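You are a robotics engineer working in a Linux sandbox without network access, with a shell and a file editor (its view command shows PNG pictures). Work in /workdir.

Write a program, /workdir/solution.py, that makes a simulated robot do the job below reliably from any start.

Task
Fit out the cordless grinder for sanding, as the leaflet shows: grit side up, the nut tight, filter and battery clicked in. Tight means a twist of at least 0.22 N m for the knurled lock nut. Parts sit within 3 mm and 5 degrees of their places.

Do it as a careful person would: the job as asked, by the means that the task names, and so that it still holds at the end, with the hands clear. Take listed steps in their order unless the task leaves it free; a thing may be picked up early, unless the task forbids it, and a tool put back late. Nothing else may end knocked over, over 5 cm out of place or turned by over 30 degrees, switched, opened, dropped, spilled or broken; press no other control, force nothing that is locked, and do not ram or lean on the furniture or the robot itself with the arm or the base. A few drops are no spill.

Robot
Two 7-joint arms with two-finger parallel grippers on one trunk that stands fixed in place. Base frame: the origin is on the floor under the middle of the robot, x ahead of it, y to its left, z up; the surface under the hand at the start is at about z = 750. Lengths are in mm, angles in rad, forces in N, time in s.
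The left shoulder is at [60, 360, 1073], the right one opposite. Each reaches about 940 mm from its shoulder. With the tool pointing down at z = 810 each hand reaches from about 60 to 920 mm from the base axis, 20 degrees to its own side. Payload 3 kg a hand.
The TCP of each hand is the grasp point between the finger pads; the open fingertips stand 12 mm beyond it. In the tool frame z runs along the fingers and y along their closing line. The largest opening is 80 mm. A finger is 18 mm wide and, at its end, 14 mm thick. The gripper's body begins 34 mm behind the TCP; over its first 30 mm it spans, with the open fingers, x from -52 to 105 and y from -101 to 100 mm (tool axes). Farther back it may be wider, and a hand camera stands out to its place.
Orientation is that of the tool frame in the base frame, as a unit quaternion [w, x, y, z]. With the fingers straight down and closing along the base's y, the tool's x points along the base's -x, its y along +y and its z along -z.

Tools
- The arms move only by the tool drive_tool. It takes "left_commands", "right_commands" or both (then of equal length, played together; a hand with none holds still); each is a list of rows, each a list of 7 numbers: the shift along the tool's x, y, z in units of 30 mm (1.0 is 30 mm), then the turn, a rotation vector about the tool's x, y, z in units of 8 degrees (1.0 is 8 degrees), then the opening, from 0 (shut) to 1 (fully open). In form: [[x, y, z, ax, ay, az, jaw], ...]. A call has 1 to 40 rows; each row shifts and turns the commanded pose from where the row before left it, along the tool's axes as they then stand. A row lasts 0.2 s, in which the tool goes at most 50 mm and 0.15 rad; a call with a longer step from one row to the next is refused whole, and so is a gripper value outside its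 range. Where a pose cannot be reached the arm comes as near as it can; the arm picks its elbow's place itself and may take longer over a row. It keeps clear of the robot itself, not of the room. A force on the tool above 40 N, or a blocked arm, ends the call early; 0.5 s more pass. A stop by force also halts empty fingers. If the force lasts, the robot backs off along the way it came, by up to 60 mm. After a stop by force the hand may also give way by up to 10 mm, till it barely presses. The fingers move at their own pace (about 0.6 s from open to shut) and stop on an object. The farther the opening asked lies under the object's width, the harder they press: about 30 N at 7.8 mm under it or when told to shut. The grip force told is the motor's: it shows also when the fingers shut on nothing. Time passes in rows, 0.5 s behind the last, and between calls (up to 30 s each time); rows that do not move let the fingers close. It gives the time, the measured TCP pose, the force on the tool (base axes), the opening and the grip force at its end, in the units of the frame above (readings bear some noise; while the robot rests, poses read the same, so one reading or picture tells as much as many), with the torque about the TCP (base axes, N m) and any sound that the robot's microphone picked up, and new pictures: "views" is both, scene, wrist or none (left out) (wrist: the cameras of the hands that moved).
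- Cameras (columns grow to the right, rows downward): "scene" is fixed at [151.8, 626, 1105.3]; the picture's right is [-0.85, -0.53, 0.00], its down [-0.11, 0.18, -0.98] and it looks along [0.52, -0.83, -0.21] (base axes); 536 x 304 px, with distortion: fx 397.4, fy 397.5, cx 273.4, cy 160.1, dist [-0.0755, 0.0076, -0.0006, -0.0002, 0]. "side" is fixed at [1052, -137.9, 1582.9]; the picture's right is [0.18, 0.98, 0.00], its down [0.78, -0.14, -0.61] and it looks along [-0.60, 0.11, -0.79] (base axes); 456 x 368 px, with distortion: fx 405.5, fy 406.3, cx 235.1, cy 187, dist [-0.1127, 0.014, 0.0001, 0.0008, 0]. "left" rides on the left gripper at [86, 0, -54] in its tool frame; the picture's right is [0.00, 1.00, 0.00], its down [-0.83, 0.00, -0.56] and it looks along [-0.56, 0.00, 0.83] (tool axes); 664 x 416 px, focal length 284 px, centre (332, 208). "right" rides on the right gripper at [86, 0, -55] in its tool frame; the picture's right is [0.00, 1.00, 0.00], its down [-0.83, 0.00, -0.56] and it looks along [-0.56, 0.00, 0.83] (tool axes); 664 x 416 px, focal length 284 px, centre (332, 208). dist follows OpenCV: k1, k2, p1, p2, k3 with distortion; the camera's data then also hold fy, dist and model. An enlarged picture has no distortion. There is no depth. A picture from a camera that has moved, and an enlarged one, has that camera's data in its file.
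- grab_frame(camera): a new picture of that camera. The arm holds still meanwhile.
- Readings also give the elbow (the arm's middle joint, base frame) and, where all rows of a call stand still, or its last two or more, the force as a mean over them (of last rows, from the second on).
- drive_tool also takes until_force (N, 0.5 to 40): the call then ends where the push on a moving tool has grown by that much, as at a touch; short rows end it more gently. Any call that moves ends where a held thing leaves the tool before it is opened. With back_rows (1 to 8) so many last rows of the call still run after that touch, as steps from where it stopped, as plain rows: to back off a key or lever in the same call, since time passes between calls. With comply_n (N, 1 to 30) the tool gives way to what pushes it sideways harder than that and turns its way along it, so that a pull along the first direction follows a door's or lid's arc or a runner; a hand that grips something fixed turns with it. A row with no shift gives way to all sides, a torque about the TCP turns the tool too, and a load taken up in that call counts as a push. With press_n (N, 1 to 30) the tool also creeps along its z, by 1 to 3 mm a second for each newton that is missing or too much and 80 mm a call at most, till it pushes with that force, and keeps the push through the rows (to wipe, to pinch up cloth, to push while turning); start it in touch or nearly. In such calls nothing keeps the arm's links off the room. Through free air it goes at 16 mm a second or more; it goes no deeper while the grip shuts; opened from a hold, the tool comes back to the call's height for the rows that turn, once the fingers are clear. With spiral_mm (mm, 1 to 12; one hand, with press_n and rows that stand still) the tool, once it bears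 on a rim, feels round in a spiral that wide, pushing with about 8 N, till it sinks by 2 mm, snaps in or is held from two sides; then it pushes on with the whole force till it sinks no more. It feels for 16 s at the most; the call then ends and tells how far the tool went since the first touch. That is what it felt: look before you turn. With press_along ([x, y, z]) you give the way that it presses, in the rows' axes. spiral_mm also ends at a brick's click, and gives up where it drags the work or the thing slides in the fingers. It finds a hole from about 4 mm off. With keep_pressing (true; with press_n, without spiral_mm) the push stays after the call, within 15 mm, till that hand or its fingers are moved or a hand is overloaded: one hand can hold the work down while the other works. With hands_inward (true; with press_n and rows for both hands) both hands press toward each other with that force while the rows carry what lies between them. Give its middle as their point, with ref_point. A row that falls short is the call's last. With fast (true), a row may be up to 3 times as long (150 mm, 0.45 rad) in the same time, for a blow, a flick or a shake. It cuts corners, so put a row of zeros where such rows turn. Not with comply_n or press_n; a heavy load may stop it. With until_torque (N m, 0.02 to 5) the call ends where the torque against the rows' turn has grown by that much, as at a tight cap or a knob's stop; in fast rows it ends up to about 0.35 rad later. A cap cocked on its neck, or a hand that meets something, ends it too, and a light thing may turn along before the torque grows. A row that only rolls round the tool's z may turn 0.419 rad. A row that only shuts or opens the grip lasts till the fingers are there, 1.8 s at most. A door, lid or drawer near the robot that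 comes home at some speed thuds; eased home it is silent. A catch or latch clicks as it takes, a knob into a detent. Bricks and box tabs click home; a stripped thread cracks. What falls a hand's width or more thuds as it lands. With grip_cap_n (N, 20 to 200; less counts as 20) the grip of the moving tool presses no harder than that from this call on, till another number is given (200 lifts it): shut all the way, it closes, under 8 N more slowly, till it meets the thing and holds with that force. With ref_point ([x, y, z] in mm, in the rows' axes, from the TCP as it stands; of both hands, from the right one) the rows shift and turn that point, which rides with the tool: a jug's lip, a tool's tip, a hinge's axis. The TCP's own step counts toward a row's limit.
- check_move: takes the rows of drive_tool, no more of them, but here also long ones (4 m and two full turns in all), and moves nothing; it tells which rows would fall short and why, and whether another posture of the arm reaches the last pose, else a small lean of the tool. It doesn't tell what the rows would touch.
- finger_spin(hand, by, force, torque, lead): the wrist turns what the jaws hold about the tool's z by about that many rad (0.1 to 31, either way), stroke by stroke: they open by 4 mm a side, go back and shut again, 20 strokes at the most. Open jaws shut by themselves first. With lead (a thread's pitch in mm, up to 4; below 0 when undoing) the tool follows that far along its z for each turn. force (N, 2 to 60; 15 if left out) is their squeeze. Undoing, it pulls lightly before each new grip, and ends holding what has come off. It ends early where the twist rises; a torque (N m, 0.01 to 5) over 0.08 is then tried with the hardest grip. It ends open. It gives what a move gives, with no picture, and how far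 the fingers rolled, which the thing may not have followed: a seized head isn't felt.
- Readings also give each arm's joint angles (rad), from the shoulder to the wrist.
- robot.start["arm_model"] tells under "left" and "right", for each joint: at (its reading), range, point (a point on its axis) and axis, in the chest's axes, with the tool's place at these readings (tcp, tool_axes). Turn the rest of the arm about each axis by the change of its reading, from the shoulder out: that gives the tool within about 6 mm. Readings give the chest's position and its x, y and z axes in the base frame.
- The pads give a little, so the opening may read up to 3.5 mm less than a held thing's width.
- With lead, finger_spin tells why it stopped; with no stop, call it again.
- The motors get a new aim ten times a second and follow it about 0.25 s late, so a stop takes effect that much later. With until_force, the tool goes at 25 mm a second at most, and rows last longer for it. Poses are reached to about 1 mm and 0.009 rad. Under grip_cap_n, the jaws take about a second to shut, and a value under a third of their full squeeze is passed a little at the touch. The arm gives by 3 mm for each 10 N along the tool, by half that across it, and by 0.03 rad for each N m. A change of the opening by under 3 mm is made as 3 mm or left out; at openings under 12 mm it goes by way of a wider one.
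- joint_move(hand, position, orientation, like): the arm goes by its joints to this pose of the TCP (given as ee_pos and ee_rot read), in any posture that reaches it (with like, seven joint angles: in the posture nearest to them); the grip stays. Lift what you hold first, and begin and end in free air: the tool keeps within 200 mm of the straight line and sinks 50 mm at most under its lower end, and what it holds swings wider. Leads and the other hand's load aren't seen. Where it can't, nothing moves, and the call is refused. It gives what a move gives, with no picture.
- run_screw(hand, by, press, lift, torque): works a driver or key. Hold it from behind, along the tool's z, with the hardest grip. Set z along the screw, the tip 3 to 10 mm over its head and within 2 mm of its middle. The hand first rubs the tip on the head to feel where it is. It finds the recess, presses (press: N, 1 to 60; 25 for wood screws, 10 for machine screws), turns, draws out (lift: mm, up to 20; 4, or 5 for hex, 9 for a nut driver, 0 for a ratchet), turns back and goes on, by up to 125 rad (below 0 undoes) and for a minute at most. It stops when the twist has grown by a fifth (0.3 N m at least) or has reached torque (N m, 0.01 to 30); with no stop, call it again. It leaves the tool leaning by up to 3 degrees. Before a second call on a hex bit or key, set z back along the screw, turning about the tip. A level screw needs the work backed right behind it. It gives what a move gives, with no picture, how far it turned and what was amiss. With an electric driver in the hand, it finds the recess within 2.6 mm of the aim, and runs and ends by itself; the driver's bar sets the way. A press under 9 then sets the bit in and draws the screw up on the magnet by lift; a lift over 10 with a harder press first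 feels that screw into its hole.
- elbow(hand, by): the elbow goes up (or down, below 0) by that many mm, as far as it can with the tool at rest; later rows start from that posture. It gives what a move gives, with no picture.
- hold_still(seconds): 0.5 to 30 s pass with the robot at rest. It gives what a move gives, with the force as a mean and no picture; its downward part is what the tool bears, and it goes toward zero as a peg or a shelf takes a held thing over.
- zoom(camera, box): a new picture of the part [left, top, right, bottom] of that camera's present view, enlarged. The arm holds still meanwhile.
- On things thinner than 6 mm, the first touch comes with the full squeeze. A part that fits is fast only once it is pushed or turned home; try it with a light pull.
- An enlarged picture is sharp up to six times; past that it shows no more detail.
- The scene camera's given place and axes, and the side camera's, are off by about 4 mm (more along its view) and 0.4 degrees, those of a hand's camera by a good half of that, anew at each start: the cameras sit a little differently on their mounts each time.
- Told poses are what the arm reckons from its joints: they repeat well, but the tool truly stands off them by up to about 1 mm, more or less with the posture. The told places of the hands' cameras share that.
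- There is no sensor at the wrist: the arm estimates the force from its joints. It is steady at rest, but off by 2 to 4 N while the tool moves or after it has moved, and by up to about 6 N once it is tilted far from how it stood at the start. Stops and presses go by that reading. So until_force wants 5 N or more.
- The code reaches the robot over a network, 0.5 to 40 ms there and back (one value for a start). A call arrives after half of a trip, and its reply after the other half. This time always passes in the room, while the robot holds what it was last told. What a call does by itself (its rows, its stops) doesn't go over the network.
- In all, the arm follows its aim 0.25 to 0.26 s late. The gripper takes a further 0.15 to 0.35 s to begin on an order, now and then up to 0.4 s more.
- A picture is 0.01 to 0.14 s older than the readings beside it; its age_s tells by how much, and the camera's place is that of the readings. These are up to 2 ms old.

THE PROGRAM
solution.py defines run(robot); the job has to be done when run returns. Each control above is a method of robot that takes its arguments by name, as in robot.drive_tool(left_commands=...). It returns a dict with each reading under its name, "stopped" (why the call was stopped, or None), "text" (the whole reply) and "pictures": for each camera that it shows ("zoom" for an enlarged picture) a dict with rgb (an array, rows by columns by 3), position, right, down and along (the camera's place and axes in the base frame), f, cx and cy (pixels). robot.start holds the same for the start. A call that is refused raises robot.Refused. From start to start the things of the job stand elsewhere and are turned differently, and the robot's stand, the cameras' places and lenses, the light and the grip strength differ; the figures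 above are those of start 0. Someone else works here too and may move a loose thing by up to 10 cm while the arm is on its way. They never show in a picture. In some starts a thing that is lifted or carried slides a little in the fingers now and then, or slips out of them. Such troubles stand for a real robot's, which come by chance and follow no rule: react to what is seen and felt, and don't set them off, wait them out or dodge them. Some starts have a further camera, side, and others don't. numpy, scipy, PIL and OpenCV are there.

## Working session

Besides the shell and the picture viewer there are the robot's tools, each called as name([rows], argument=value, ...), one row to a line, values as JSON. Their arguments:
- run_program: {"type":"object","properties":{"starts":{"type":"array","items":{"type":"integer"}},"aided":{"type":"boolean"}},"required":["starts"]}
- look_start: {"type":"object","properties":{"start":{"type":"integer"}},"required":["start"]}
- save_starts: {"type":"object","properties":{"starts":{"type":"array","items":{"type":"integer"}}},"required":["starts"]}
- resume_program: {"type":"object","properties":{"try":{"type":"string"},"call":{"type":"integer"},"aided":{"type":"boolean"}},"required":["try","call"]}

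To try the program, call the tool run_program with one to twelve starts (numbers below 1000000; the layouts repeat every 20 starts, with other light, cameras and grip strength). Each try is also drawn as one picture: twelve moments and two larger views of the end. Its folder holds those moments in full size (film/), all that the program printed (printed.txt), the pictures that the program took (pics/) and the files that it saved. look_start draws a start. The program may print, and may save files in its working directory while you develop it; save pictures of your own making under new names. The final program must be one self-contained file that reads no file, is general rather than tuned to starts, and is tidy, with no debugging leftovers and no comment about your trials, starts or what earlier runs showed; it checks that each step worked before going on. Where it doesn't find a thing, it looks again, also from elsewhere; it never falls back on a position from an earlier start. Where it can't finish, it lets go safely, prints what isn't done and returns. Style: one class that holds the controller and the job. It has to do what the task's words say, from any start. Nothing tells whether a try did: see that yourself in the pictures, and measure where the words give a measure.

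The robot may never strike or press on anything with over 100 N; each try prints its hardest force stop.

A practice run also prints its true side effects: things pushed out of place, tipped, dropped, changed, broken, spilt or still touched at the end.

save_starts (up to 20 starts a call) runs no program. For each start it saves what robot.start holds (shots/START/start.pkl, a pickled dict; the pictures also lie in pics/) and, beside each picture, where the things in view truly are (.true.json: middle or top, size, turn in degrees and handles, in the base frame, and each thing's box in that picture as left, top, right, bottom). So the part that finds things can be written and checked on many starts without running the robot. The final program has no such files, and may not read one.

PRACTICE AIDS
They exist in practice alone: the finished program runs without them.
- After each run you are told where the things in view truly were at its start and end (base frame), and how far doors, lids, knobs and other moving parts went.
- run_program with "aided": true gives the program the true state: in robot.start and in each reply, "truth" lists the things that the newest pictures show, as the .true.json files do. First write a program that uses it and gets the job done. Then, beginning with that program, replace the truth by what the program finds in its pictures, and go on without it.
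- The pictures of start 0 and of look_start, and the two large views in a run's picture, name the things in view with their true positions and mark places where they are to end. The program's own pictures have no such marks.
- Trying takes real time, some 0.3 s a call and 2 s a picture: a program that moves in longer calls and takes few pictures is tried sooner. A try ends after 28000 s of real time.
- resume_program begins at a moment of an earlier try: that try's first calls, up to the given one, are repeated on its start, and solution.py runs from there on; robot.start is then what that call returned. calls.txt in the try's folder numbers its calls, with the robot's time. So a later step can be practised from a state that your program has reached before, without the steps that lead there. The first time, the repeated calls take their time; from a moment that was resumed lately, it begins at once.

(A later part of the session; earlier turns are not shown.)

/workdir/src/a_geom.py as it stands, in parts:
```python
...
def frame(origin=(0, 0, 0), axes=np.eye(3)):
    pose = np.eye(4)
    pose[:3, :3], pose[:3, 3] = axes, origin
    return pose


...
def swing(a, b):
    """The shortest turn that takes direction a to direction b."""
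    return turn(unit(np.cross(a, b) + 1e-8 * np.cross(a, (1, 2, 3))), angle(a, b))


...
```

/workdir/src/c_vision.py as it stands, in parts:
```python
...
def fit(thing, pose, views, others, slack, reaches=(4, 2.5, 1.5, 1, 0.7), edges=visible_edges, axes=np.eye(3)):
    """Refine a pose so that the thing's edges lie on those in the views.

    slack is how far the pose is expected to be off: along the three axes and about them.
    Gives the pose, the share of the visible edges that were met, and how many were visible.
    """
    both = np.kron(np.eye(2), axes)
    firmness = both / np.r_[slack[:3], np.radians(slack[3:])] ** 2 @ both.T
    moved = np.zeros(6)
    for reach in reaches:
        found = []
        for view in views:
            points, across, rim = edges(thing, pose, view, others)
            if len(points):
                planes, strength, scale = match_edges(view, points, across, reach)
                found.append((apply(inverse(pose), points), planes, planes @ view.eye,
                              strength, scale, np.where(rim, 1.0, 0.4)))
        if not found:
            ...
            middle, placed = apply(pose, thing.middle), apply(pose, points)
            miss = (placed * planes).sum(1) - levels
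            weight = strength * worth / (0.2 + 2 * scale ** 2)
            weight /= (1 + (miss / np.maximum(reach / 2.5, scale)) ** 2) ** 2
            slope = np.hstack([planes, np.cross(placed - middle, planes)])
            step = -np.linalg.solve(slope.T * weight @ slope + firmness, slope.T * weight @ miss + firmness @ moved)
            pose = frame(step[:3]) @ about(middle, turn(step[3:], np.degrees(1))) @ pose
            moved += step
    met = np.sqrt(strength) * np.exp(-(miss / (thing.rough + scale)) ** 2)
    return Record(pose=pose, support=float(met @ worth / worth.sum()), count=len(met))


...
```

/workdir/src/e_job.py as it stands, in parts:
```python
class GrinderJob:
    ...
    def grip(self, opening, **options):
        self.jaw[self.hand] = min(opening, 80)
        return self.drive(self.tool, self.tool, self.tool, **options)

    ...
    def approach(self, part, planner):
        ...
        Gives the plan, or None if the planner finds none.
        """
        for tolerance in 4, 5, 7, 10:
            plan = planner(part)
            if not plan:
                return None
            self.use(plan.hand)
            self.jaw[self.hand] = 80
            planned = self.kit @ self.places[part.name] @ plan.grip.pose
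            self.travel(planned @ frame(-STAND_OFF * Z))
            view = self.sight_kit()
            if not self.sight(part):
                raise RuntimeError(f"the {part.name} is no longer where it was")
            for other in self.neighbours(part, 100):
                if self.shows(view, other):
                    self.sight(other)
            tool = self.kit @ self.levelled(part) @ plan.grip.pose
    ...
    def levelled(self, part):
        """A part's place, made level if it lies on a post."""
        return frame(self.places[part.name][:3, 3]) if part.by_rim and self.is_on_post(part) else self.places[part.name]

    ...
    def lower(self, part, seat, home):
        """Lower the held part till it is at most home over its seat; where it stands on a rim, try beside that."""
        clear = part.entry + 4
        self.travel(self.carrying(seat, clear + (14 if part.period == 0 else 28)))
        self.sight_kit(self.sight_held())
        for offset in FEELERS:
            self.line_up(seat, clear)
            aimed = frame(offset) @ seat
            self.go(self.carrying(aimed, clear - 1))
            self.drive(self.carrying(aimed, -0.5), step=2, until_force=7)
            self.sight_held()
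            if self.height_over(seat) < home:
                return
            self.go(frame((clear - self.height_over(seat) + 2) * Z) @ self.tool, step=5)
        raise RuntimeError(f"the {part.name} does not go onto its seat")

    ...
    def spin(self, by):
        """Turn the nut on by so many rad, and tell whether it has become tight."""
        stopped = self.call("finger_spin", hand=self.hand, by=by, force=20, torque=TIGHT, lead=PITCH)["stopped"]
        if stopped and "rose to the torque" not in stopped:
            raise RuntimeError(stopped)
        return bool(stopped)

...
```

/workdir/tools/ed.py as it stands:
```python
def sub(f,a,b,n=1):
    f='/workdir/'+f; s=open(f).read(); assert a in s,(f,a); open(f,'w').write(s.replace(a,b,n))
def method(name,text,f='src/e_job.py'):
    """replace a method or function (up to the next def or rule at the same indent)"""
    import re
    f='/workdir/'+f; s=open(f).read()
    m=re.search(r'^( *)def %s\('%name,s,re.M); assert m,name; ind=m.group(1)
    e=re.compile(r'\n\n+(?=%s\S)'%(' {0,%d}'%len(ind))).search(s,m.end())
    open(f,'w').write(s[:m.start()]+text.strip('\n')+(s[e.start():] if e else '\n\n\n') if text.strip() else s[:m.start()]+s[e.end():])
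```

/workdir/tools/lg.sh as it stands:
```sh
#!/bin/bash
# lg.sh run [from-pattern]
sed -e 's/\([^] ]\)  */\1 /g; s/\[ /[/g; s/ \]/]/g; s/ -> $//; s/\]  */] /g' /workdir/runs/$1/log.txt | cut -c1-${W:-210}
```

```bash
cd /workdir && for s in 51 55; do echo == $s; W=250 tools/lg.sh 047_start$s | awk '/install lock nut/{f=1} /install filter/{f=0} f' | awk '/spin 6/{g=1} g' | grep -v "sight_kit\|travel\|look_at" | head -48; done
```

```text
== 51
[254] spin 6.28 -> False (52s)
[255] * finger_spin {'hand': 'right', 'by': 6.283185307179586, 'force': 20, 'torque': 0.3, 'lead': 1.5} [-0.1 0.4 131.9] F [-1.1 0. -1.] o 53.5 {'fingers rolled': 6.283, 'strokes': 3} 
[256] * right {'until_force': 12} [-1.2 0.6 128.9] F [-2.6 -1.6 5.8] o 34.4 
[257] * right {'until_force': 12} [-1.2 0.6 128.9] F [-0.3 0.8 -0.3] o 34.4 stopped in row 1 (right hand): TOUCH
[257] recover
[257] back_off
[258] * right [-1.2 0.6 128.8] F [-0.9 0.2 0.1] o 48.4 
[259] find lock nut -> (4s)
[259] survey [-0.57 0.93 124.22] -> (4s)
[262] * right [-23.3 2.2 238.6] F [-0.5 -0.1 -0.1] o 80.0 
[263] sight lock nut -> True <[-1. 0.7 124.6] [0.2 -0. -150.8]> m0.87 n136
[264] sight filter -> True <[105.7 -104.6 -0.1] [-0. -0.1 0.1]> m0.84 n234
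[265] is_fitted lock nut -> False
[265] screw_on lock nut -> (320s)
[267] * right [-0.3 -0.7 171.] F [0.6 -1. -1.] o 50.0 
[268] * right {'until_force': 12} [-0.8 -0. 124.3] F [-0.7 -0.1 -1.1] o 50.0 
[268] spin 6.28 -> False (61s)
[269] * finger_spin {'hand': 'right', 'by': 6.283185307179586, 'force': 20, 'torque': 0.3, 'lead': 1.5} [0.3 -0. 122.5] F [-0.7 -0.8 -0.6] o 53.6 {'fingers rolled': 6.283, 'strokes': 3} 
[270] * right {'until_force': 12} [-0.8 0.4 125.5] F [-1.1 1.2 -0.6] o 49.6 
[270] spin 6.28 -> False (62s)
[271] * finger_spin {'hand': 'right', 'by': 6.283185307179586, 'force': 20, 'torque': 0.3, 'lead': 1.5} [0.1 0.2 124.2] F [-1.2 -0.2 -0.2] o 53.6 {'fingers rolled': 6.283, 'strokes': 3} 
[272] * right {'until_force': 12} [-0.3 0.9 125.2] F [-1. 0.2 -1.] o 49.6 
[272] spin 6.28 -> False (59s)
[273] * finger_spin {'hand': 'right', 'by': 6.283185307179586, 'force': 20, 'torque': 0.3, 'lead': 1.5} [-0.7 0.1 124.7] F [0.6 0.4 -1.7] o 53.5 {'fingers rolled': 6.283, 'strokes': 3} 
[274] * right {'until_force': 12} [-1.6 0.9 125.8] F [-0.4 -0.5 -1.2] o 49.5 
[274] spin 6.28 -> False (57s)
[275] * finger_spin {'hand': 'right', 'by': 6.283185307179586, 'force': 20, 'torque': 0.3, 'lead': 1.5} [0.3 0.3 123.2] F [-0.2 1.2 -0.2] o 53.5 {'fingers rolled': 6.283, 'strokes': 3} 
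[276] * right {'until_force': 12} [-0.8 0.5 125.7] F [0.2 0.1 -2.1] o 49.5 
[276] spin 6.28 -> True (75s)
[277] * finger_spin {'hand': 'right', 'by': 6.283185307179586, 'force': 20, 'torque': 0.3, 'lead': 1.5} [-0.2 -0. 123.8] F [-0.7 -0.4 -1.1] o 52.5 {'fingers rolled': 5.463, 'strokes': 4} the twist at the wrist rose to the torque asked for
[277] back_off
[278] * right [-0.1 -0.1 123.8] F [-0.8 -0.4 -1.1] o 66.5 
[279] inspect lock nut -> <[-1. -0.2 115.9] [-0.6 1. -0.1]>
[280] is_fitted lock nut -> True
[280] keep_guard_level -> (85s)
[283] * right [-1.8 0.2 233.3] F [-0.6 1.2 -2.1] o 79.5 
[284] inspect guard -> <[0.3 1.5 76.8] [-12.2 3.2 0.5]>
[285] level_guard 12.66 -> (77s)
[285] prop_guard -> (18s)
[289] * left [1.2 79.8 142.5] F [0. -0.2 2.1] o 0.0 
[292] * left {'until_force': 5} [1.6 69.5 101.2] F [-0.4 -0.2 -0.2] o 0.0 
[293] * left {'until_force': 7} [1.2 67. 105.3] F [-0.4 2.4 1.6] o 0.0 stopped in row 16 (left hand): TOUCH
[295] * right [-1.1 -73.8 85.1] F [-2.3 -2.1 -0.9] o 57.5 
[298] * right {'until_force': 7} [0.2 -13.9 84.8] F [-1.7 -2. -3.] o 57.5 
[299] * right [-0.2 -14. 84.8] F [-3.4 -1.1 -2.1] o 46.6 
[303] * right {'until_force': 12} [-0.1 -13.6 84.6] F [-5.4 -3.9 8.9] o 46.6 
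[304] * right {'until_force': 12} [0.5 -12.5 83.7] F [-7.1 -12. 11.1] o 46.6 
[305] * right [0.3 -12.5 83.6] F [-2.5 -2.2 -0.7] o 57.6 
== 55
[257] spin 6.28 -> False (56s)
[258] * finger_spin {'hand': 'right', 'by': 6.283185307179586, 'force': 20, 'torque': 0.3, 'lead': 1.5} [1.2 1.2 130.3] F [1. 1.7 1.2] o 53.4 {'fingers rolled': 6.283, 'strokes': 4} 
[259] * right {'until_force': 12} [1.2 1.3 129.3] F [0.4 1. 8.7] o 34.2 
[260] * right {'until_force': 12} [1.2 1.3 129.3] F [4.1 1.7 13.6] o 34.2 
[260] recover -> (4s)
[260] back_off -> (4s)
[261] * right [1.2 1.3 129.3] F [0.6 0.7 1.3] o 48.3 
[263] find lock nut -> (6s)
[263] survey [-0.18 0.69 124.21] -> (6s)
[266] * right [-23.8 0.8 239.] F [0.7 0.8 0.7] o 80.1 
[267] sight lock nut -> True <[-1.1 0.6 124.5] [-0.1 -0.3 0.3]> m0.89 n135
[268] sight filter -> True <[105. -105.2 -0.4] [-0.1 0.1 -0.1]> m0.85 n222
[269] sight battery -> True <[-0.7 318.9 20.6] [-79.9 51.6 -51.4]> m0.95 n208
[270] is_fitted lock nut -> False
[270] screw_on lock nut -> (346s)
[272] * right [0.5 0. 171.2] F [1.5 1.3 3.4] o 50.1 
[273] * right {'until_force': 12} [-1.2 0.9 124.5] F [1.9 1. 2.2] o 50.1 
[273] spin 6.28 -> False (60s)
[274] * finger_spin {'hand': 'right', 'by': 6.283185307179586, 'force': 20, 'torque': 0.3, 'lead': 1.5} [1.2 1.1 123.5] F [2.1 -0.8 1.6] o 53.7 {'fingers rolled': 6.283, 'strokes': 4} 
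[275] * right {'until_force': 12} [-1.1 1.3 125.7] F [1.7 -0.1 0.3] o 49.5 
[275] spin 6.28 -> False (63s)
[276] * finger_spin {'hand': 'right', 'by': 6.283185307179586, 'force': 20, 'torque': 0.3, 'lead': 1.5} [1.2 1. 123.7] F [-0.2 -1. 0.] o 53.7 {'fingers rolled': 6.283, 'strokes': 4} 
[277] * right {'until_force': 12} [-1.1 0.6 125.7] F [2.7 0.4 0.5] o 49.5 
[277] spin 6.28 -> False (62s)
[278] * finger_spin {'hand': 'right', 'by': 6.283185307179586, 'force': 20, 'torque': 0.3, 'lead': 1.5} [0.9 1. 124.2] F [1. 1. 1.6] o 53.4 {'fingers rolled': 6.283, 'strokes': 4} 
[279] * right {'until_force': 12} [-0.7 0.7 125.6] F [1.7 1.9 -0.6] o 49.5 
[279] spin 6.28 -> False (62s)
[280] * finger_spin {'hand': 'right', 'by': 6.283185307179586, 'force': 20, 'torque': 0.3, 'lead': 1.5} [0.8 0.9 123.9] F [2.8 0.2 3.5] o 53.4 {'fingers rolled': 6.283, 'strokes': 4} 
[281] * right {'until_force': 12} [-1.1 0.4 126.] F [2.5 1.1 1.6] o 49.5 
[281] spin 6.28 -> False (66s)
[282] * finger_spin {'hand': 'right', 'by': 6.283185307179586, 'force': 20, 'torque': 0.3, 'lead': 1.5} [1. 1.1 124.5] F [0.8 -0.2 1.4] o 53.4 {'fingers rolled': 6.283, 'strokes': 4} 
[283] * right {'until_force': 12} [-1.1 0.4 125.5] F [1.3 -0.3 0.] o 50.4 
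[283] spin 6.28 -> True (26s)
[284] * finger_spin {'hand': 'right', 'by': 6.283185307179586, 'force': 20, 'torque': 0.3, 'lead': 1.5} [-1.1 1.2 125.6] F [0.5 2.1 -0.6] o 53.4 {'fingers rolled': 0.035, 'strokes': 2} the twist at the wrist rose to the torque asked for
[284] back_off
[285] * right [-1.1 1.2 125.6] F [0.4 2.1 -0.6] o 67.5 
[286] inspect lock nut -> <[-0.8 0.6 115.2] [0.6 0.1 -0.]>
[287] is_fitted lock nut -> True
[287] keep_guard_level -> (32s)
[290] * right [-2.8 0.2 233.6] F [1. 0.6 -0.1] o 79.5 
[291] inspect guard -> <[0.5 1.1 73.3] [-3.6 -1. -0.6]>
[292] level_guard 3.70 -> (25s)
[294] * right [0.1 -73.8 233.6] F [-0.1 0.2 0.4] o 57.6 
[298] * right {'until_force': 7} [0.9 -13. 84.7] F [-0.5 -0.1 0.2] o 57.6 
[299] * right [0. -13.3 83.9] F [-0.7 -0.5 0.8] o 46.5 
[300] * right {'until_force': 12} [0.1 -13.3 82.9] F [-1.8 -2.1 5.5] o 46.5 
[301] * right {'until_force': 12} [0.2 -13. 82.5] F [-0.5 -1.8 3.8] o 46.5 stopped in row 10 (right hand): TOUCH
[302] * right [0.3 -13.1 80.4] F [-0.1 -0.6 0.2] o 58.5 
```

```bash
cd /workdir && python3 - <<'E'
exec(open('tools/ed.py').read())
sub('src/e_job.py','''        if stopped and "rose to the torque" not in stopped:''','''        self.jaw[self.hand] = self.opening
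        if stopped and "rose to the torque" not in stopped:''')
sub('src/e_job.py','planned = self.kit @ self.places[part.name] @ plan.grip.pose','planned = self.kit @ self.levelled(part) @ plan.grip.pose')
sub('src/c_vision.py','''    moved = np.zeros(6)
''','''    moved, first = np.zeros(6), pose
''')
sub('src/c_vision.py','''    met = np.sqrt(strength) * np.exp(-(miss / (thing.rough + scale)) ** 2)
''','''    if getattr(thing, "period", None) == 0:  # no picture tells how a round thing is turned about its axis
        pose = frame(pose[:3, 3], (swing(first[:3, 2], pose[:3, 2]) @ first)[:3, :3])
    met = np.sqrt(strength) * np.exp(-(miss / (thing.rough + scale)) ** 2)
''')
E
cat src/b_models.py; W=250 tools/lg.sh 047_start53 | grep -n -i -B12 -A6 "force.*above\|40 N" | head -60
```

```text
# ---------------------------------------------------------------- the things of the job

def tint(hue, saturation, value=(0.08, 9)):
    """A test for pixels of a colour, on white-balanced HSV."""
    def test(hsv):
        h, s, v = np.moveaxis(hsv, -1, 0)
        return (((h - hue[0]) % 360 <= hue[1] - hue[0]) & (s >= saturation[0]) & (s <= saturation[1])
                & (v >= value[0]) & (v <= value[1]))
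    return test


def grey(value):
    green, plain = tint((75, 175), (0.065, 1), (0.2, 9)), tint((0, 360), (0, 0.33), value)
    return lambda hsv: plain(hsv) & ~green(hsv)


# The kit's frame: on the board's top under the spindle, y along the grinder to its battery, z up.
BENCH_Z = 750
BOARD = box((-130, 360), (-205, 395), (-18, 0), 0.5)
DISC_POST, PAD_POST = np.array([110, 45, 36]), np.array([110, 180, 28])
SPINDLE_TOP, POST_RADIUS, RIM_RADIUS = 119, 12.9, 49.9
RIM_DEPTH = 13  # how far the fingers reach over the rim of the pad and of the disc
SPINDLE = shape([ring(4.1, (112, SPINDLE_TOP)), ring(4.8, (80, 116), bevel=0.5)], spacing=0.8, rough=0.3)
KIT = shape([
    BOARD, *SPINDLE.solids, ring(20, (70, 84), bevel=2.5), ring(29, (66, 71.7), bevel=1),
    box(3.5, (-25, -19), (70, 82), 0.7),                                             # key
    ring(31, (12, 66), bevel=5, drawn=False), box(27, (0, 56), (14, 69), 9, drawn=False),
    box(27.9, (38, 200), (14, 70), 9), box(7.1, (81, 119), (69, 70.3)),              # body, label
    box((-33, -27), (80, 108), (34, 52), drawn=False),                               # switch
    box(17.7, (123, 127), (68, 72.7), 1.5), box(17.7, (173, 177), (68, 72.7), 1.5),  # filter's ribs
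    box(29, (189.8, 200.2), (11, 72), 2), box(28.9, (198, 250), (10, 16), 1),        # battery's seat
    *mirrored(box((15.6, 26), (199, 207), (16, 68), 0.8)),
    *mirrored(box((29.6, 44), (-4, 29.6), (0, 44), 0.5)),                            # cradle
    *mirrored(box((29.6, 44), (175, 199), (0, 44), 0.5)),
    box(20, (-46, -32.8), (0, 52), 0.5), box(24, (250.8, 262), (0, 15), 0.5),
    ring(POST_RADIUS, (0, 36), DISC_POST[:2]), ring(4, (36, 43), DISC_POST[:2], drawn=False),
    ring(POST_RADIUS, (0, 28), PAD_POST[:2]), ring(4, (28, 36), PAD_POST[:2], drawn=False),
    box((83, 127), (340, 360), (0, 7.5), 0.5),                                       # guard's rest
], spacing=4)
PURPLE = tint((262, 345), (0.11, 1), (0.15, 9))
PURPLE_MIDDLE = np.array([0, 110, 60])
LEAFLET = shape([box((0, 120), 210, (0, 328))], spacing=50)
LEAFLET_POSE = frame((163, 95, 2)) @ turn(Y, 35)

# Edges of a finger as its hand's camera sees them; y counts from the face of the pad.
FINGER_EDGES = np.array([
    [(8.75, 9.6, -4.5), (8.75, 9.6, 8.5)], [(8.75, 14.55, -4.5), (8.75, 14.55, 8.5)],
    [(8.2, 0.5, 10.45), (8.2, 13.5, 10.45)], [(-8.75, 0.5, -5.3), (-8.75, 7.5, -5.3)],
    [(8, 8.45, -5.3), (-8, 8.45, -5.3)], [(8.75, 16.3, -6), (8.75, 25, -19)],
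    [(-8.75, 0, -4.8), (-8.75, 0, 1)]])


def finger_solids(opening, margin=0.0):
    """The two fingers in the tool frame."""
    side = opening / 2
    return [*mirrored(box(8.8 + margin, (side - margin, side + 14.6 + margin), (-5.5 - margin, 12 + margin)), 1),
            *mirrored(box(10 + margin, (side + 8, side + 21 + margin), (-15, -5)), 1),
            *mirrored(box(10.5 + margin, (side + 12, side + 26.5 + margin), (-36, -14)), 1)]


# The rest of the hand: body, wrist, counterweight, camera and its bracket.
HAND = Record(solids=[
    box(21, 101, (-95, -34), 5), box(28, 99, (-160, -85), 8), ring(34, (-112, -80)), ring(46, (-190, -108)),
    box((-52, -21), 17, (-83, -46)), box((68, 105), 15, (-84, -46), 8), box((21, 70), 7, (-98, -64))])
HAND_SKIN = np.vstack([surface_samples(solid, 6 if solid.centre[2] > -70 else 14) for solid in HAND.solids])
FINGER_SKIN = np.vstack([surface_samples(solid, 5) for solid in finger_solids(0.01)])
CAMERA = frame((86, 0, -54.5), np.column_stack([Y, (-0.827, 0, -0.562), (-0.562, 0, 0.827)]))
DOWN, LEVEL = turn(Y, 180), frame(axes=np.column_stack([Y, Z, X]))
TIP, HEEL = 12.3, -5.3  # where a finger's pad ends and begins along the tool's z


def finger_skin(opening):
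    return FINGER_SKIN + np.sign(FINGER_SKIN) * Y * opening / 2


def grips(point, yaws, tilts, width, cost=0.0, fitting_tilt=45):
    """Grips in a part's frame whose fingertips reach down to a point, tilted about the closing line.

    Those tilted by more than fitting_tilt only serve to set the part down for another grip.
    """
    found = []
    for yaw, tilt in itertools.product(yaws, tilts):
        share = np.clip(tilt / 45, -1, 1)
        rise = 8.8 * (1 - abs(share)) * abs(np.sin(np.radians(tilt)))
        pose = frame(point + rise * Z) @ turn(Z, yaw) @ DOWN @ turn(Y, tilt) @ frame((8.8 * share, 0, -TIP))
        found.append(Record(pose=pose, width=width, cost=cost + abs(tilt) / 10, fits=abs(tilt) <= fitting_tilt))
    return found


def girdle(points, yaws, width, reaches=(8,)):
    """Grips from all round a closing line, for turning a part over; the fingertips reach so far beyond a point."""
    return [Record(pose=frame(point) @ turn(Z, yaw) @ turn(Y, a) @ frame((reach - TIP) * Z), width=width, fits=False,
                   cost=8 if reach > 0 else 40)
            for point, yaw, a, reach in itertools.product(points, yaws, ALL_ROUND, reaches)]


def pinches(width):
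    """Grips on the faces of a ring that stands on its edge."""
    return [Record(pose=turn(Z, a) @ turn(X, side) @ frame(-TIP * Z), width=width, fits=False, cost=8)
            for a in ALL_ROUND for side in (-90, 90)]


def rim_grip(part, lift, slope, play=0.0, depth=RIM_DEPTH, pivot=POST_RADIUS):
    """A grip that reaches by depth over the -x rim of a flat round part, in the frame in which that rested.

    The lower finger has tipped the part by lift about a pivot beyond its middle, the fingers
    point down by slope, and the upper one stands off the part by play.
    """
    skew = np.radians(slope - lift)
    width = depth * np.tan(skew) + (part.thickness + play) / np.cos(skew)
    rim = apply(about(pivot * X, turn(Y, lift)), (-RIM_RADIUS, 0, part.underside))
    return Record(pose=frame(rim) @ turn(Y, slope) @ LEVEL @ frame((0, width / 2, depth - TIP)), width=width)


# rests: how a part lies on a flat top; leans: how it may tip over an edge;
# period: the turn about its z after which it looks the same (0 for round parts);
# twins: turns after which it looks nearly the same;
# seat: its place in the kit's frame; entry: how far above that it first meets the grinder.
FLAT, EITHER_FACE, ANY_LEAN = [np.eye(4)], [np.eye(4), turn(X, 180)], range(10, 81, 10)
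ANY_FACE = [turn(X, a) for a in (0, 90, 180, 270)] + [turn(Y, 90), turn(Y, -90)]
ON_EDGE = [turn(Z, a) @ turn(X, 90) for a in range(0, 180, 15)]
ALL_ROUND, TILTS = range(0, 360, 15), range(-45, 46, 15)
ORANGE = tint((15, 36), (0.42, 1), (0.15, 9))
GRIT, BACKING = tint((-10, 24), (0.15, 0.8)), tint((195, 235), (0.17, 0.7))
GUARD = shape(
    [ring((20.5, 23.9), (0, 9.8), arc=166.7), ring((23.8, 54.1), (8, 9.5), arc=90),
     ring((54.1, 56), (8, 33.6), arc=90)],
    name="guard", colour=grey((0, 0.78)), rests=[turn(X, a) for a in (0, -13, -90, 180)], leans=(12, 24), period=360,
    seat=frame((0, 0, 72)), entry=12,
    grips=[grip for yaw in range(-60, 61, 20) for grip in
           grips(apply(turn(Z, yaw), (0, 55, 14)), (yaw, yaw + 180), (-20, 0, 20), 4, abs(yaw) / 40)]
    + girdle([(0, 0, 2)], (-90, 90), 48, (4,)))
GUARD_PIVOT = np.array([0, 24, 72])  # the rear edge of the seated guard's ring, about which it may tip
GUARD_BACK = np.array([0, 56, 33.6])  # the top of its wall's middle
PROP = frame((0, 8.8, 4)) @ turn(Z, -90) @ DOWN
RING_GRIP = frame((0, -1, 86)) @ turn(X, 6) @ frame(axes=np.column_stack([Z, X, Y])) @ frame(-TIP * Z)
FLANGE = shape(
    [ring((5.2, 15), (-4.5, 4.5), bevel=0.8)], 1.5,
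    name="flange", colour=tint((39, 66), (0.15, 1)), rests=FLAT, leans=ANY_LEAN, period=0,
    seat=frame((0, 0, 88.5)), entry=35, grips=grips(-3.3 * Z, ALL_ROUND, TILTS, 30, fitting_tilt=0) + pinches(9))
PAD = shape(
    [ring((5.2, RIM_RADIUS), (10, 14), bevel=0.8), ring((5.2, 15), (0, 3), bevel=0.5),
     *(ring((5.2, radius), (z, 10.5), drawn=False) for radius, z in ((22, 4), (31, 6), (40, 8)))],
    name="backing pad", colour=grey((0, 0.95)), rests=EITHER_FACE, leans=ANY_LEAN, period=0,
    seat=frame((0, 0, 93)), entry=26, by_rim=True, underside=10, thickness=4,
    twins=[about(12 * Z, turn(X, 180))])
DISC = shape(
    [ring((5.6, RIM_RADIUS), (0, 1.5))],
    name="fibre disc", colour=lambda hsv: GRIT(hsv) | BACKING(hsv), rests=FLAT, leans=ANY_LEAN, period=0,
    seat=frame((0, 0, 107)), entry=12, by_rim=True, underside=0, thickness=1.5)
NUT = shape(
    [ring((5.3, 17.4), (-6, 6), bevel=0.3)], 1.5, rough=1.1,
    name="lock nut", colour=grey((0.1, 9)), rests=FLAT, leans=ANY_LEAN, period=0,
    seat=frame((0, 0, 114.5)), entry=10.5, grips=grips(-4.3 * Z, ALL_ROUND, TILTS, 36, fitting_tilt=0) + pinches(12))
FILTER = shape(
    [box(32, 22, (34.5, 36.5), 0.5), *mirrored(box((29.7, 32), 22, (0, 36), 0.5)), box(4, 15, (35, 49), 1.2)],
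    name="filter", colour=ORANGE, rests=ANY_FACE + [turn(Y, 156), turn(Y, 204)], leans=(20,), period=180,
    seat=frame((0, 150, 38.2)), entry=32,
    grips=(grips(37.7 * Z, (-90, 90), TILTS, 8, fitting_tilt=30) + girdle([(0, 0, 22)], (-90, 90), 64)
           + girdle([(-27, 0, 31), (27, 0, 31)], (0, 180), 44)))
BATTERY = shape(
    [box(28, 21, 38, 1.5), box(15, (-27, -18), (-38, 14), 1.5), box(13, (20, 21.2), (17, 31))],
    name="battery", colour=grey((0, 0.78)), rests=ANY_FACE, leans=(11, 22), period=360,
    button=np.array([(x, 21.6, z) for x in (-9, 0, 9) for z in (21, 24, 27)]),
    seat=frame((0, 229, 54)), entry=56,
    twins=[turn(X, a) @ turn(Z, b) for a in (0, 180) for b in (0, 90, 180, 270) if a or b],
    grips=(grips(10 * Z, (-90, 90), range(-75, 76, 15), 56, fitting_tilt=0)
           + grips(15.5 * Z, (0, 180), range(-75, 76, 15), 43, 2, fitting_tilt=-1)
           + girdle([-18 * Z, 0 * Z, 18 * Z], (-90, 90), 56, (8, -7))
           + girdle([(0, -3, -18), (0, -3, 0)], (0, 180), 48, (8, -12))))
PARTS = [GUARD, FLANGE, PAD, DISC, NUT, FILTER, BATTERY]
FASTENED = [NUT.name, FILTER.name, BATTERY.name]


def is_small_ring(part):
    return part is FLANGE or part is NUT


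285-[272] sight_held -> in hand <[-0.2 -0.2 9.] [23.2 -177.3 0.1]> at <[-47.4 -144.5 30.7] [0.2 0.7 -1.7]> m0.93
286-[273] lower lock nut <[0. 0. 114.5] [0. 0. 0.]> 9.90 -> (25s)
287-[273] travel <[604.7 -78.8 920.1] [-23.4 177.3 -0.2]> -> 3 calls room 18 j [0.8 0.4 -0.4 2. 0.2 0.8 0.1]
288-[276] sight_held -> in hand <[-0.6 0.1 9.5] [23.2 -177.3 0.1]> at <[0.6 0.7 142.8] [0.3 0.2 -0.2]> m0.93
289-[277] sight_kit view -> moved [-0.45 -0.16 -0.45] kit <[604.6 -79.3 767.7] [-0.1 0. -0.]> s0.89 n563
290-[278] line_up <[0. 0. 114.5] [0. 0. 0.]> 14.50
291-[279] * right {'until_force': 15} [-1.1 -0. 138.4] F [0.2 0.2 -1.5] o 34.2 
292-[279] sight_held -> in hand <[-0.1 0.1 9.2] [23.2 -177.5 0.2]> at <[-0.9 0.1 129.3] [-0.2 -0.2 -0.1]> m0.94
293-[280] sight_kit view -> moved [0.27 -0.75 0.14] kit <[604.9 -80. 767.8] [-0. 0. -0.]> s0.91 n448
294-[282] * right {'until_force': 15} [0. 0.2 138.4] F [-0.4 0.6 -2.1] o 34.2 
295-[282] sight_held -> in hand <[-0.2 0.3 9.5] [23.2 -176.9 0.3]> at <[0.3 0.5 128.9] [0.4 0.5 0.4]> m0.94
296-[283] sight_kit view -> moved [0.01 -0.12 -0.22] kit <[604.9 -80.1 767.6] [-0.1 0. -0.1]> s0.91 n461
297:[286] * right {'until_force': 7} [-0.3 0.5 134.6] F [-1.3 -1.2 -1.6] o 34.2 stopped in row 3 (right hand): the force on the tool passed its limit at 40 N (the readings are from after the stop)
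298-[286] sight_held -> in hand <[-0.3 -0.1 9.4] [23.2 -177.3 0.4]> at <[0.2 0.4 125.2] [-0.1 -0. -0.]> m0.94
299-[288] line_up <[0. 0. 114.5] [0. 0. 0.]> 14.50
300-[289] * right {'until_force': 15} [-0.4 0.3 138.9] F [0.4 -0.1 -1.6] o 34.2 
301-[289] sight_held -> in hand <[-0.1 0.1 9.3] [23.2 -177. 0.4]> at <[-0.1 0.4 129.6] [0. 0.3 -0.]> m0.94
302-[290] sight_kit view -> moved [0.06 -0.69 0.31] kit <[605. -80.7 767.9] [-0. 0. 0.]> s0.90 n454
303-[292] * right {'until_force': 15} [-1.1 -0. 138.1] F [0.5 0.5 -1.6] o 34.2 
```

```bash
cd /workdir && W=250 tools/lg.sh 047_start77 | awk '/install backing/{f=1} /install fibre/{f=0} f' | grep -v "sight_kit" | head -70
```

```text
[108] install backing pad -> (87s)
[108] is_fitted backing pad -> False
[108] lay_on backing pad !! the backing pad is not to be seen in the fingers
[108] fetch backing pad -> <[0. 0. 93.] [0. 0. 25.]> (30s)
[108] approach backing pad -> {left <[-17. 36.4 17.8] [-34.7 156.4 -60.]> d13 w25 r180 <[0. 0. 93.] [0. 0. 25.]>} (13s)
[108] plan_rim backing pad -> {left <[-17. 36.4 17.8] [-34.7 156.4 -60.]> d13 w25 r180 <[0. 0. 93.] [0. 0. 25.]>}
[108] travel <[400. -550. 1150.] [0. 180. 0.]> -> 2 calls room 25 j [-0.1 -0.6 -0.3 2.4 -0.2 1.3 -0.4]
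[110] travel <[685.5 65.3 847.9] [-33.7 156.6 -60.3]> -> 2 calls room 25 j [0.4 0.6 -0. 1.8 1.4 0.5 -0.4]
[112] * left [81.2 244.3 82.2] F [2. -0.3 -0.1] o 79.5 
[113] sight backing pad -> True <[109.5 179.8 28.2] [-0. 0. -4.4]> m0.92 n191
[115] * left [81.8 245. 80.5] F [2.3 0.7 0.] o 31.0 
[116] * left {'until_force': 9} [91.9 216.3 45.6] F [3.8 -0.1 -1.1] o 31.0 
[116] take_by_rim backing pad {left <[-17. 36.4 17.8] [-34.7 156.4 -60.]> d13 w25 r180 <[0. 0. 93.] [0. 0. 25.]>} -> (18s)
[117] * left [92.7 216.3 46.2] F [1.7 1.2 -0.7] o 25.1 
[118] * left [92.4 215.4 50.4] F [2. 0.9 -1.6] o 22.2 
[119] * left [92.3 216.9 55.3] F [4.2 -0.4 -1.7] o 17.3 
[120] * left [92.9 216.4 58.2] F [2.1 0.8 -2.3] o 14.2 
[121] * left [93.3 215. 63.4] F [2.5 0. -3.5] o 11.2 
[122] * left [93.3 213.4 64.5] F [2.8 -0.4 2.3] o 6.7 
[124] sight_held -> in hand <[-4.7 1.1 56.7] [79.2 -79.2 61.8]> at <[120.4 168.9 68.5] [14.8 23.7 -63.8]> m0.81
[125] travel <[498.4 -235.2 916.7] [-91. 57.9 -45.]> -> 5 calls room 25 j [1.3 1. -0.2 1.3 -1.2 1.4 -2.5] (13s)
[128] * left [-83.9 -25.8 229.3] F [0.8 0.9 -4.7] o 5.3 
[130] watch_spindle -> (5s)
[130] travel <[605.1 -177.6 1068.5] [104.1 -124. 20.2]> -> 3 calls room 25 j [0.3 0.2 0.1 1.8 -0.3 1.4 -0.9] (4s)
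[132] * right [1.3 0.1 298.3] F [-1.8 0.8 -0.7] o 80.0 
[135] sight_spindle view -> moved [0.48 0.24 0.] kit <[605.6 -178.5 768.] [0.1 -0.2 0.]> s0.86 n75
[135] travel <[557.7 -206.6 916.4] [-90.9 57.8 -45.1]> -> 4 calls room 15 j [1.3 1. -0.2 1.3 -1.2 1.3 -2.5]
[140] sight_spindle view [1.50,1.50,1.50] -> moved [-0.09 -0.72 0.42] kit <[605.5 -179.2 768.4] [0.1 -0.2 0.]> s0.88 n124
[140] sight_held -> in hand <[-2.1 11.3 57.] [73.1 -73.5 65.6]> at <[-0.8 -2.1 123.4] [-2. 7.5 25.2]> m0.53
[142] settle <[0. 0. 93.] [0. 0. 25.]> 29.00 -> 2 calls, at <[0. 0.3 121.3] [0.1 -0.1 24.8]>
[144] sight_held !! the backing pad is not to be seen in the fingers
[146] recover
[146] sight_held -> in hand <[-6.4 8.9 43.8] [75.1 -75. 64.5]> at <[-13.4 -1.3 125.] [0.8 -2.4 24.7]> m0.68
[147] is_fitted backing pad -> False
[147] lay_on backing pad -> (30s)
[147] travel <[400. -550. 1150.] [0. 180. 0.]> -> 2 calls room 25 j [-0.1 -0.6 -0.3 2.4 -0.2 1.3 -0.4]
[149] travel <[511. -231.1 917.] [-86. 54.7 -47.]> -> 2 calls room 25 j [1.3 1. -0.2 1.2 -1.2 1.4 -2.5]
[151] watch_spindle
[151] travel <[605.5 -177.2 1068.6] [104.1 -124. 20.2]> -> 3 calls room 25 j [0.3 0.2 0.1 1.8 -0.3 1.4 -0.8]
[156] sight_spindle view -> moved [1. 0.45 0.] kit <[606. -178.5 768.1] [0.1 -0.2 -0.1]> s0.55 n77
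[156] travel <[570.3 -202.8 916.8] [-85.9 54.8 -47.1]> -> 2 calls room 15 j [1.3 1. -0.3 1.3 -1.3 1.3 -2.5]
[159] sight_spindle view [1.50,1.50,1.50] -> moved [-1.28 -0.71 -0.03] kit <[604.8 -179.2 768.] [0.1 -0.2 -0.1]> s0.86 n123
[159] sight_held -> in hand <[-0.9 7.7 53.8] [74.7 -74.4 64.9]> at <[12.3 -0.3 134.1] [0.1 0.5 24.6]> m0.85
[161] settle <[0. 0. 93.] [0. 0. 25.]> 29.00 -> 2 calls, at <[-0.1 -0. 122.7] [-0.2 0.1 25.3]>
[163] * left [-46.8 -23.7 137.4] F [0. 0.7 -6.3] o 5.3 
[163] sight_held -> in hand <[-1.1 8. 53.6] [72.1 -72.8 65.]> at <[-0.4 -0. 122.5] [-2.1 2.3 25.]> m0.85
[165] settle <[0. 0. 93.] [0. 0. 25.]> 29.00 -> 2 calls, at <[-0.2 0. 121.5] [-0.1 -0. 25.1]>
[168] * left {'until_force': 7} [-46.7 -23.8 127.4] F [1.1 0.3 -4.4] o 5.3 
[168] sight_held -> in hand <[-1.1 8.4 53.6] [71.9 -72.6 65.3]> at <[0.1 0.6 114.6] [-0.1 0.3 25.1]> m0.87
[171] * left {'until_force': 7} [-46.7 -23.5 107.3] F [2.3 0.4 -3.3] o 5.3 
[171] sight_held -> in hand <[-1.3 8. 53.7] [72.1 -71.9 65.9]> at <[0.2 1.2 95.4] [0.6 0.2 25.]> m0.85
[174] * left [-46.8 -23.5 107.2] F [2.2 0.4 -2.9] o 8.6 
[175] * left [-73.9 -35.5 106.9] F [2.3 0.7 -6.8] o 8.5 
[175] inspect backing pad -> <[1.3 1.9 91.7] [-0.3 -0.3 0.]>
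[176] is_fitted backing pad -> True
[176] travel <[400. -550. 1150.] [0. 180. 0.]> -> 2 calls room 25 j [-0.1 -0.6 -0.3 2.4 -0.2 1.3 -0.3]
```

```bash
cd /workdir && for d in runs/047_* runs/040_*; do echo == $d; W=200 tools/lg.sh $(basename $d) | awk '/lower lock nut/{f=1} /spin 6|twist|run_down/{f=0} f' | grep -A1 "until_force': 7" | sed 's/in hand <[^>]*>//' | cut -c1-170; done
```

```text
== runs/047_start51
[252] * right {'until_force': 7} [-0.5 0.5 133.5] F [0.1 1.3 -0.5] o 34.6 stopped in row 6 (right hand): TOUCH
[252] sight_held ->  at <[-0.6 0.9 124.2] [-0.6 0.3 -150.3]> m0.91
== runs/047_start53
[286] * right {'until_force': 7} [-0.3 0.5 134.6] F [-1.3 -1.2 -1.6] o 34.2 stopped in row 3 (right hand): the force on the tool passed its limit at 40 N (the readings ar
[286] sight_held ->  at <[0.2 0.4 125.2] [-0.1 -0. -0.]> m0.94
--
[296] * right {'until_force': 7} [-0.7 0.7 133.1] F [-1.3 -0.3 -0.5] o 34.2 stopped in row 5 (right hand): TOUCH
[296] sight_held ->  at <[-0.1 0.8 123.5] [-0.2 0.2 -0.1]> m0.95
== runs/047_start54
[276] * right {'until_force': 7} [0.3 0.7 131.5] F [0.9 -0.7 0.7] o 35.3 stopped in row 4 (right hand): TOUCH
[276] sight_held ->  at <[-0. 0. 123.8] [-0.5 0.3 0.1]> m0.90
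== runs/047_start55
[255] * right {'until_force': 7} [-0.1 1.2 131.9] F [-0.1 1.6 2.6] o 34.2 stopped in row 4 (right hand): TOUCH
[255] sight_held ->  at <[-0.2 0.7 124.2] [0.2 0.6 -0.]> m0.91
== runs/047_start56
[312] * right {'until_force': 7} [-0.4 0.5 133.] F [0.8 -0.8 3.1] o 34.4 stopped in row 4 (right hand): TOUCH
[312] sight_held ->  at <[-0.3 0.3 124.4] [-0.4 0.2 -0.1]> m0.94
--
[322] * right {'until_force': 7} [-0.8 0.8 132.9] F [0. -0.8 1.2] o 34.4 stopped in row 4 (right hand): TOUCH
[322] sight_held ->  at <[-0.6 0.6 123.6] [-0. 0.6 -0.1]> m0.95
== runs/047_start59
[240] * right {'until_force': 7} [-0.5 0.3 131.2] F [0.3 -0.1 -0.6] o 34.4 stopped in row 5 (right hand): TOUCH
[240] sight_held ->  at <[-0.1 0.1 124.2] [0.5 0.5 0.3]> m0.94
== runs/047_start68
[230] * left {'until_force': 7} [0.7 -0.5 130.6] F [0.8 1.4 -1.4] o 34.3 stopped in row 6 (left hand): TOUCH
[230] sight_held ->  at <[-0.4 0.9 123.8] [0.2 0.3 -0.1]> m0.92
== runs/047_start69
== runs/047_start77
[286] * right {'until_force': 7} [-0.4 0.1 132.8] F [-2. 1.4 -1.] o 34.6 stopped in row 4 (right hand): TOUCH
[286] sight_held ->  at <[-0.6 0.8 123.6] [0.4 0.2 -0.]> m0.89
== runs/047_start81
[233] * right {'until_force': 7} [-0.2 -0.3 132.4] F [0.7 -0.1 0.8] o 34.3 stopped in row 4 (right hand): TOUCH
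[233] sight_held ->  at <[-0.2 0.2 124.1] [-0.6 0.4 -0.]> m0.92
== runs/040_start41
[239] * right {'until_force': 7} [-0.2 0.7 132.1] F [0.8 -0.4 0.8] o 34.3 stopped in row 6 (right hand): TOUCH
[239] sight_held ->  at <[-0.2 0.4 124.1] [-0.3 0.3 -0.3]> m0.93
== runs/040_start43
[211] * left {'until_force': 7} [-0.5 0.9 132.7] F [0.2 -0.3 1.5] o 34.6 stopped in row 4 (left hand): TOUCH
[211] sight_held ->  at <[-0.4 0.8 123.5] [0.1 0.4 -0.4]> m0.94
== runs/040_start45
[262] * right {'until_force': 7} [-0.5 0.2 131.6] F [0.1 -0.5 1.3] o 34.3 stopped in row 4 (right hand): TOUCH
[262] sight_held ->  at <[-0.5 -0. 123.6] [-0.5 -0.1 -0.1]> m0.89
== runs/040_start50
[250] * right {'until_force': 7} [0.4 -0.2 131.5] F [-0.6 0.7 0.8] o 34.7 stopped in row 4 (right hand): TOUCH
[250] sight_held ->  at <[0.2 0.1 124.4] [-1.1 0.1 0.1]> m0.95
== runs/040_start60
[276] * right {'until_force': 7} [-0.4 0.4 133.4] F [0.2 -1.2 1.5] o 34.4 stopped in row 4 (right hand): TOUCH
[276] sight_held ->  at <[-0.4 0.3 123.9] [-0.3 -0.2 -89.8]> m0.93
== runs/040_start62
[258] * left {'until_force': 7} [-0.4 0.5 132.7] F [-0.4 -0.3 -1.3] o 34.3 stopped in row 5 (left hand): TOUCH
[258] sight_held ->  at <[0.8 0.2 123.7] [-0.2 -0.3 30.]> m0.95
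== runs/040_start64
[306] * right {'until_force': 7} [-0. 0.2 132.8] F [-0.6 0.6 1.] o 35.2 stopped in row 4 (right hand): TOUCH
[306] sight_held ->  at <[-0.1 -0.1 123.9] [-0.5 0.2 0.1]> m0.92
== runs/040_start66
[298] * right {'until_force': 7} [-0.2 0.1 132.3] F [-0.1 1. 3.] o 35.2 stopped in row 4 (right hand): TOUCH
[298] sight_held ->  at <[-0.2 -0.1 124.] [-0.2 0.6 0.2]> m0.95
== runs/040_start67
[246] * right {'until_force': 7} [0.6 0.4 132.4] F [0.2 1. -0.9] o 34.4 stopped in row 5 (right hand): TOUCH
[246] sight_held ->  at <[-0.7 0.2 123.8] [-0.4 0.4 0.1]> m0.93
== runs/040_start72
[282] * right {'until_force': 7} [0.5 0.6 132.1] F [0.1 0.4 -1.2] o 34.5 stopped in row 4 (right hand): TOUCH
[282] sight_held ->  at <[-0.1 0.4 124.2] [-0.4 0.3 0.1]> m0.91
```

```bash
cd /workdir && sed -i 's/self.drive(self.carrying(aimed, -0.5), step=2, until_force=7)/self.drive(self.carrying(aimed, -0.5), step=1, until_force=7)/' src/e_job.py && cat tools/show.py && python3 tools/show.py 047_start77 0.6 3 141 142 145 146 147 160 161 164 165
```

```text
# show.py run scale cols calls...
exec(open('/workdir/tools/core.py').read())
d='/workdir/runs/'+sys.argv[1]; P=run_pics(d); cs=[int(c) for c in sys.argv[4:]] or [q.call for q in P]
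ims=[]
for q in P:
    if q.call in cs:
        im=draw(pview(q),[],sc=float(sys.argv[2])); cv2.putText(im,str(q.call)+q.hand[0],(5,15),0,.5,(0,255,255)); ims.append(im)
mont(ims,int(sys.argv[3]))
```

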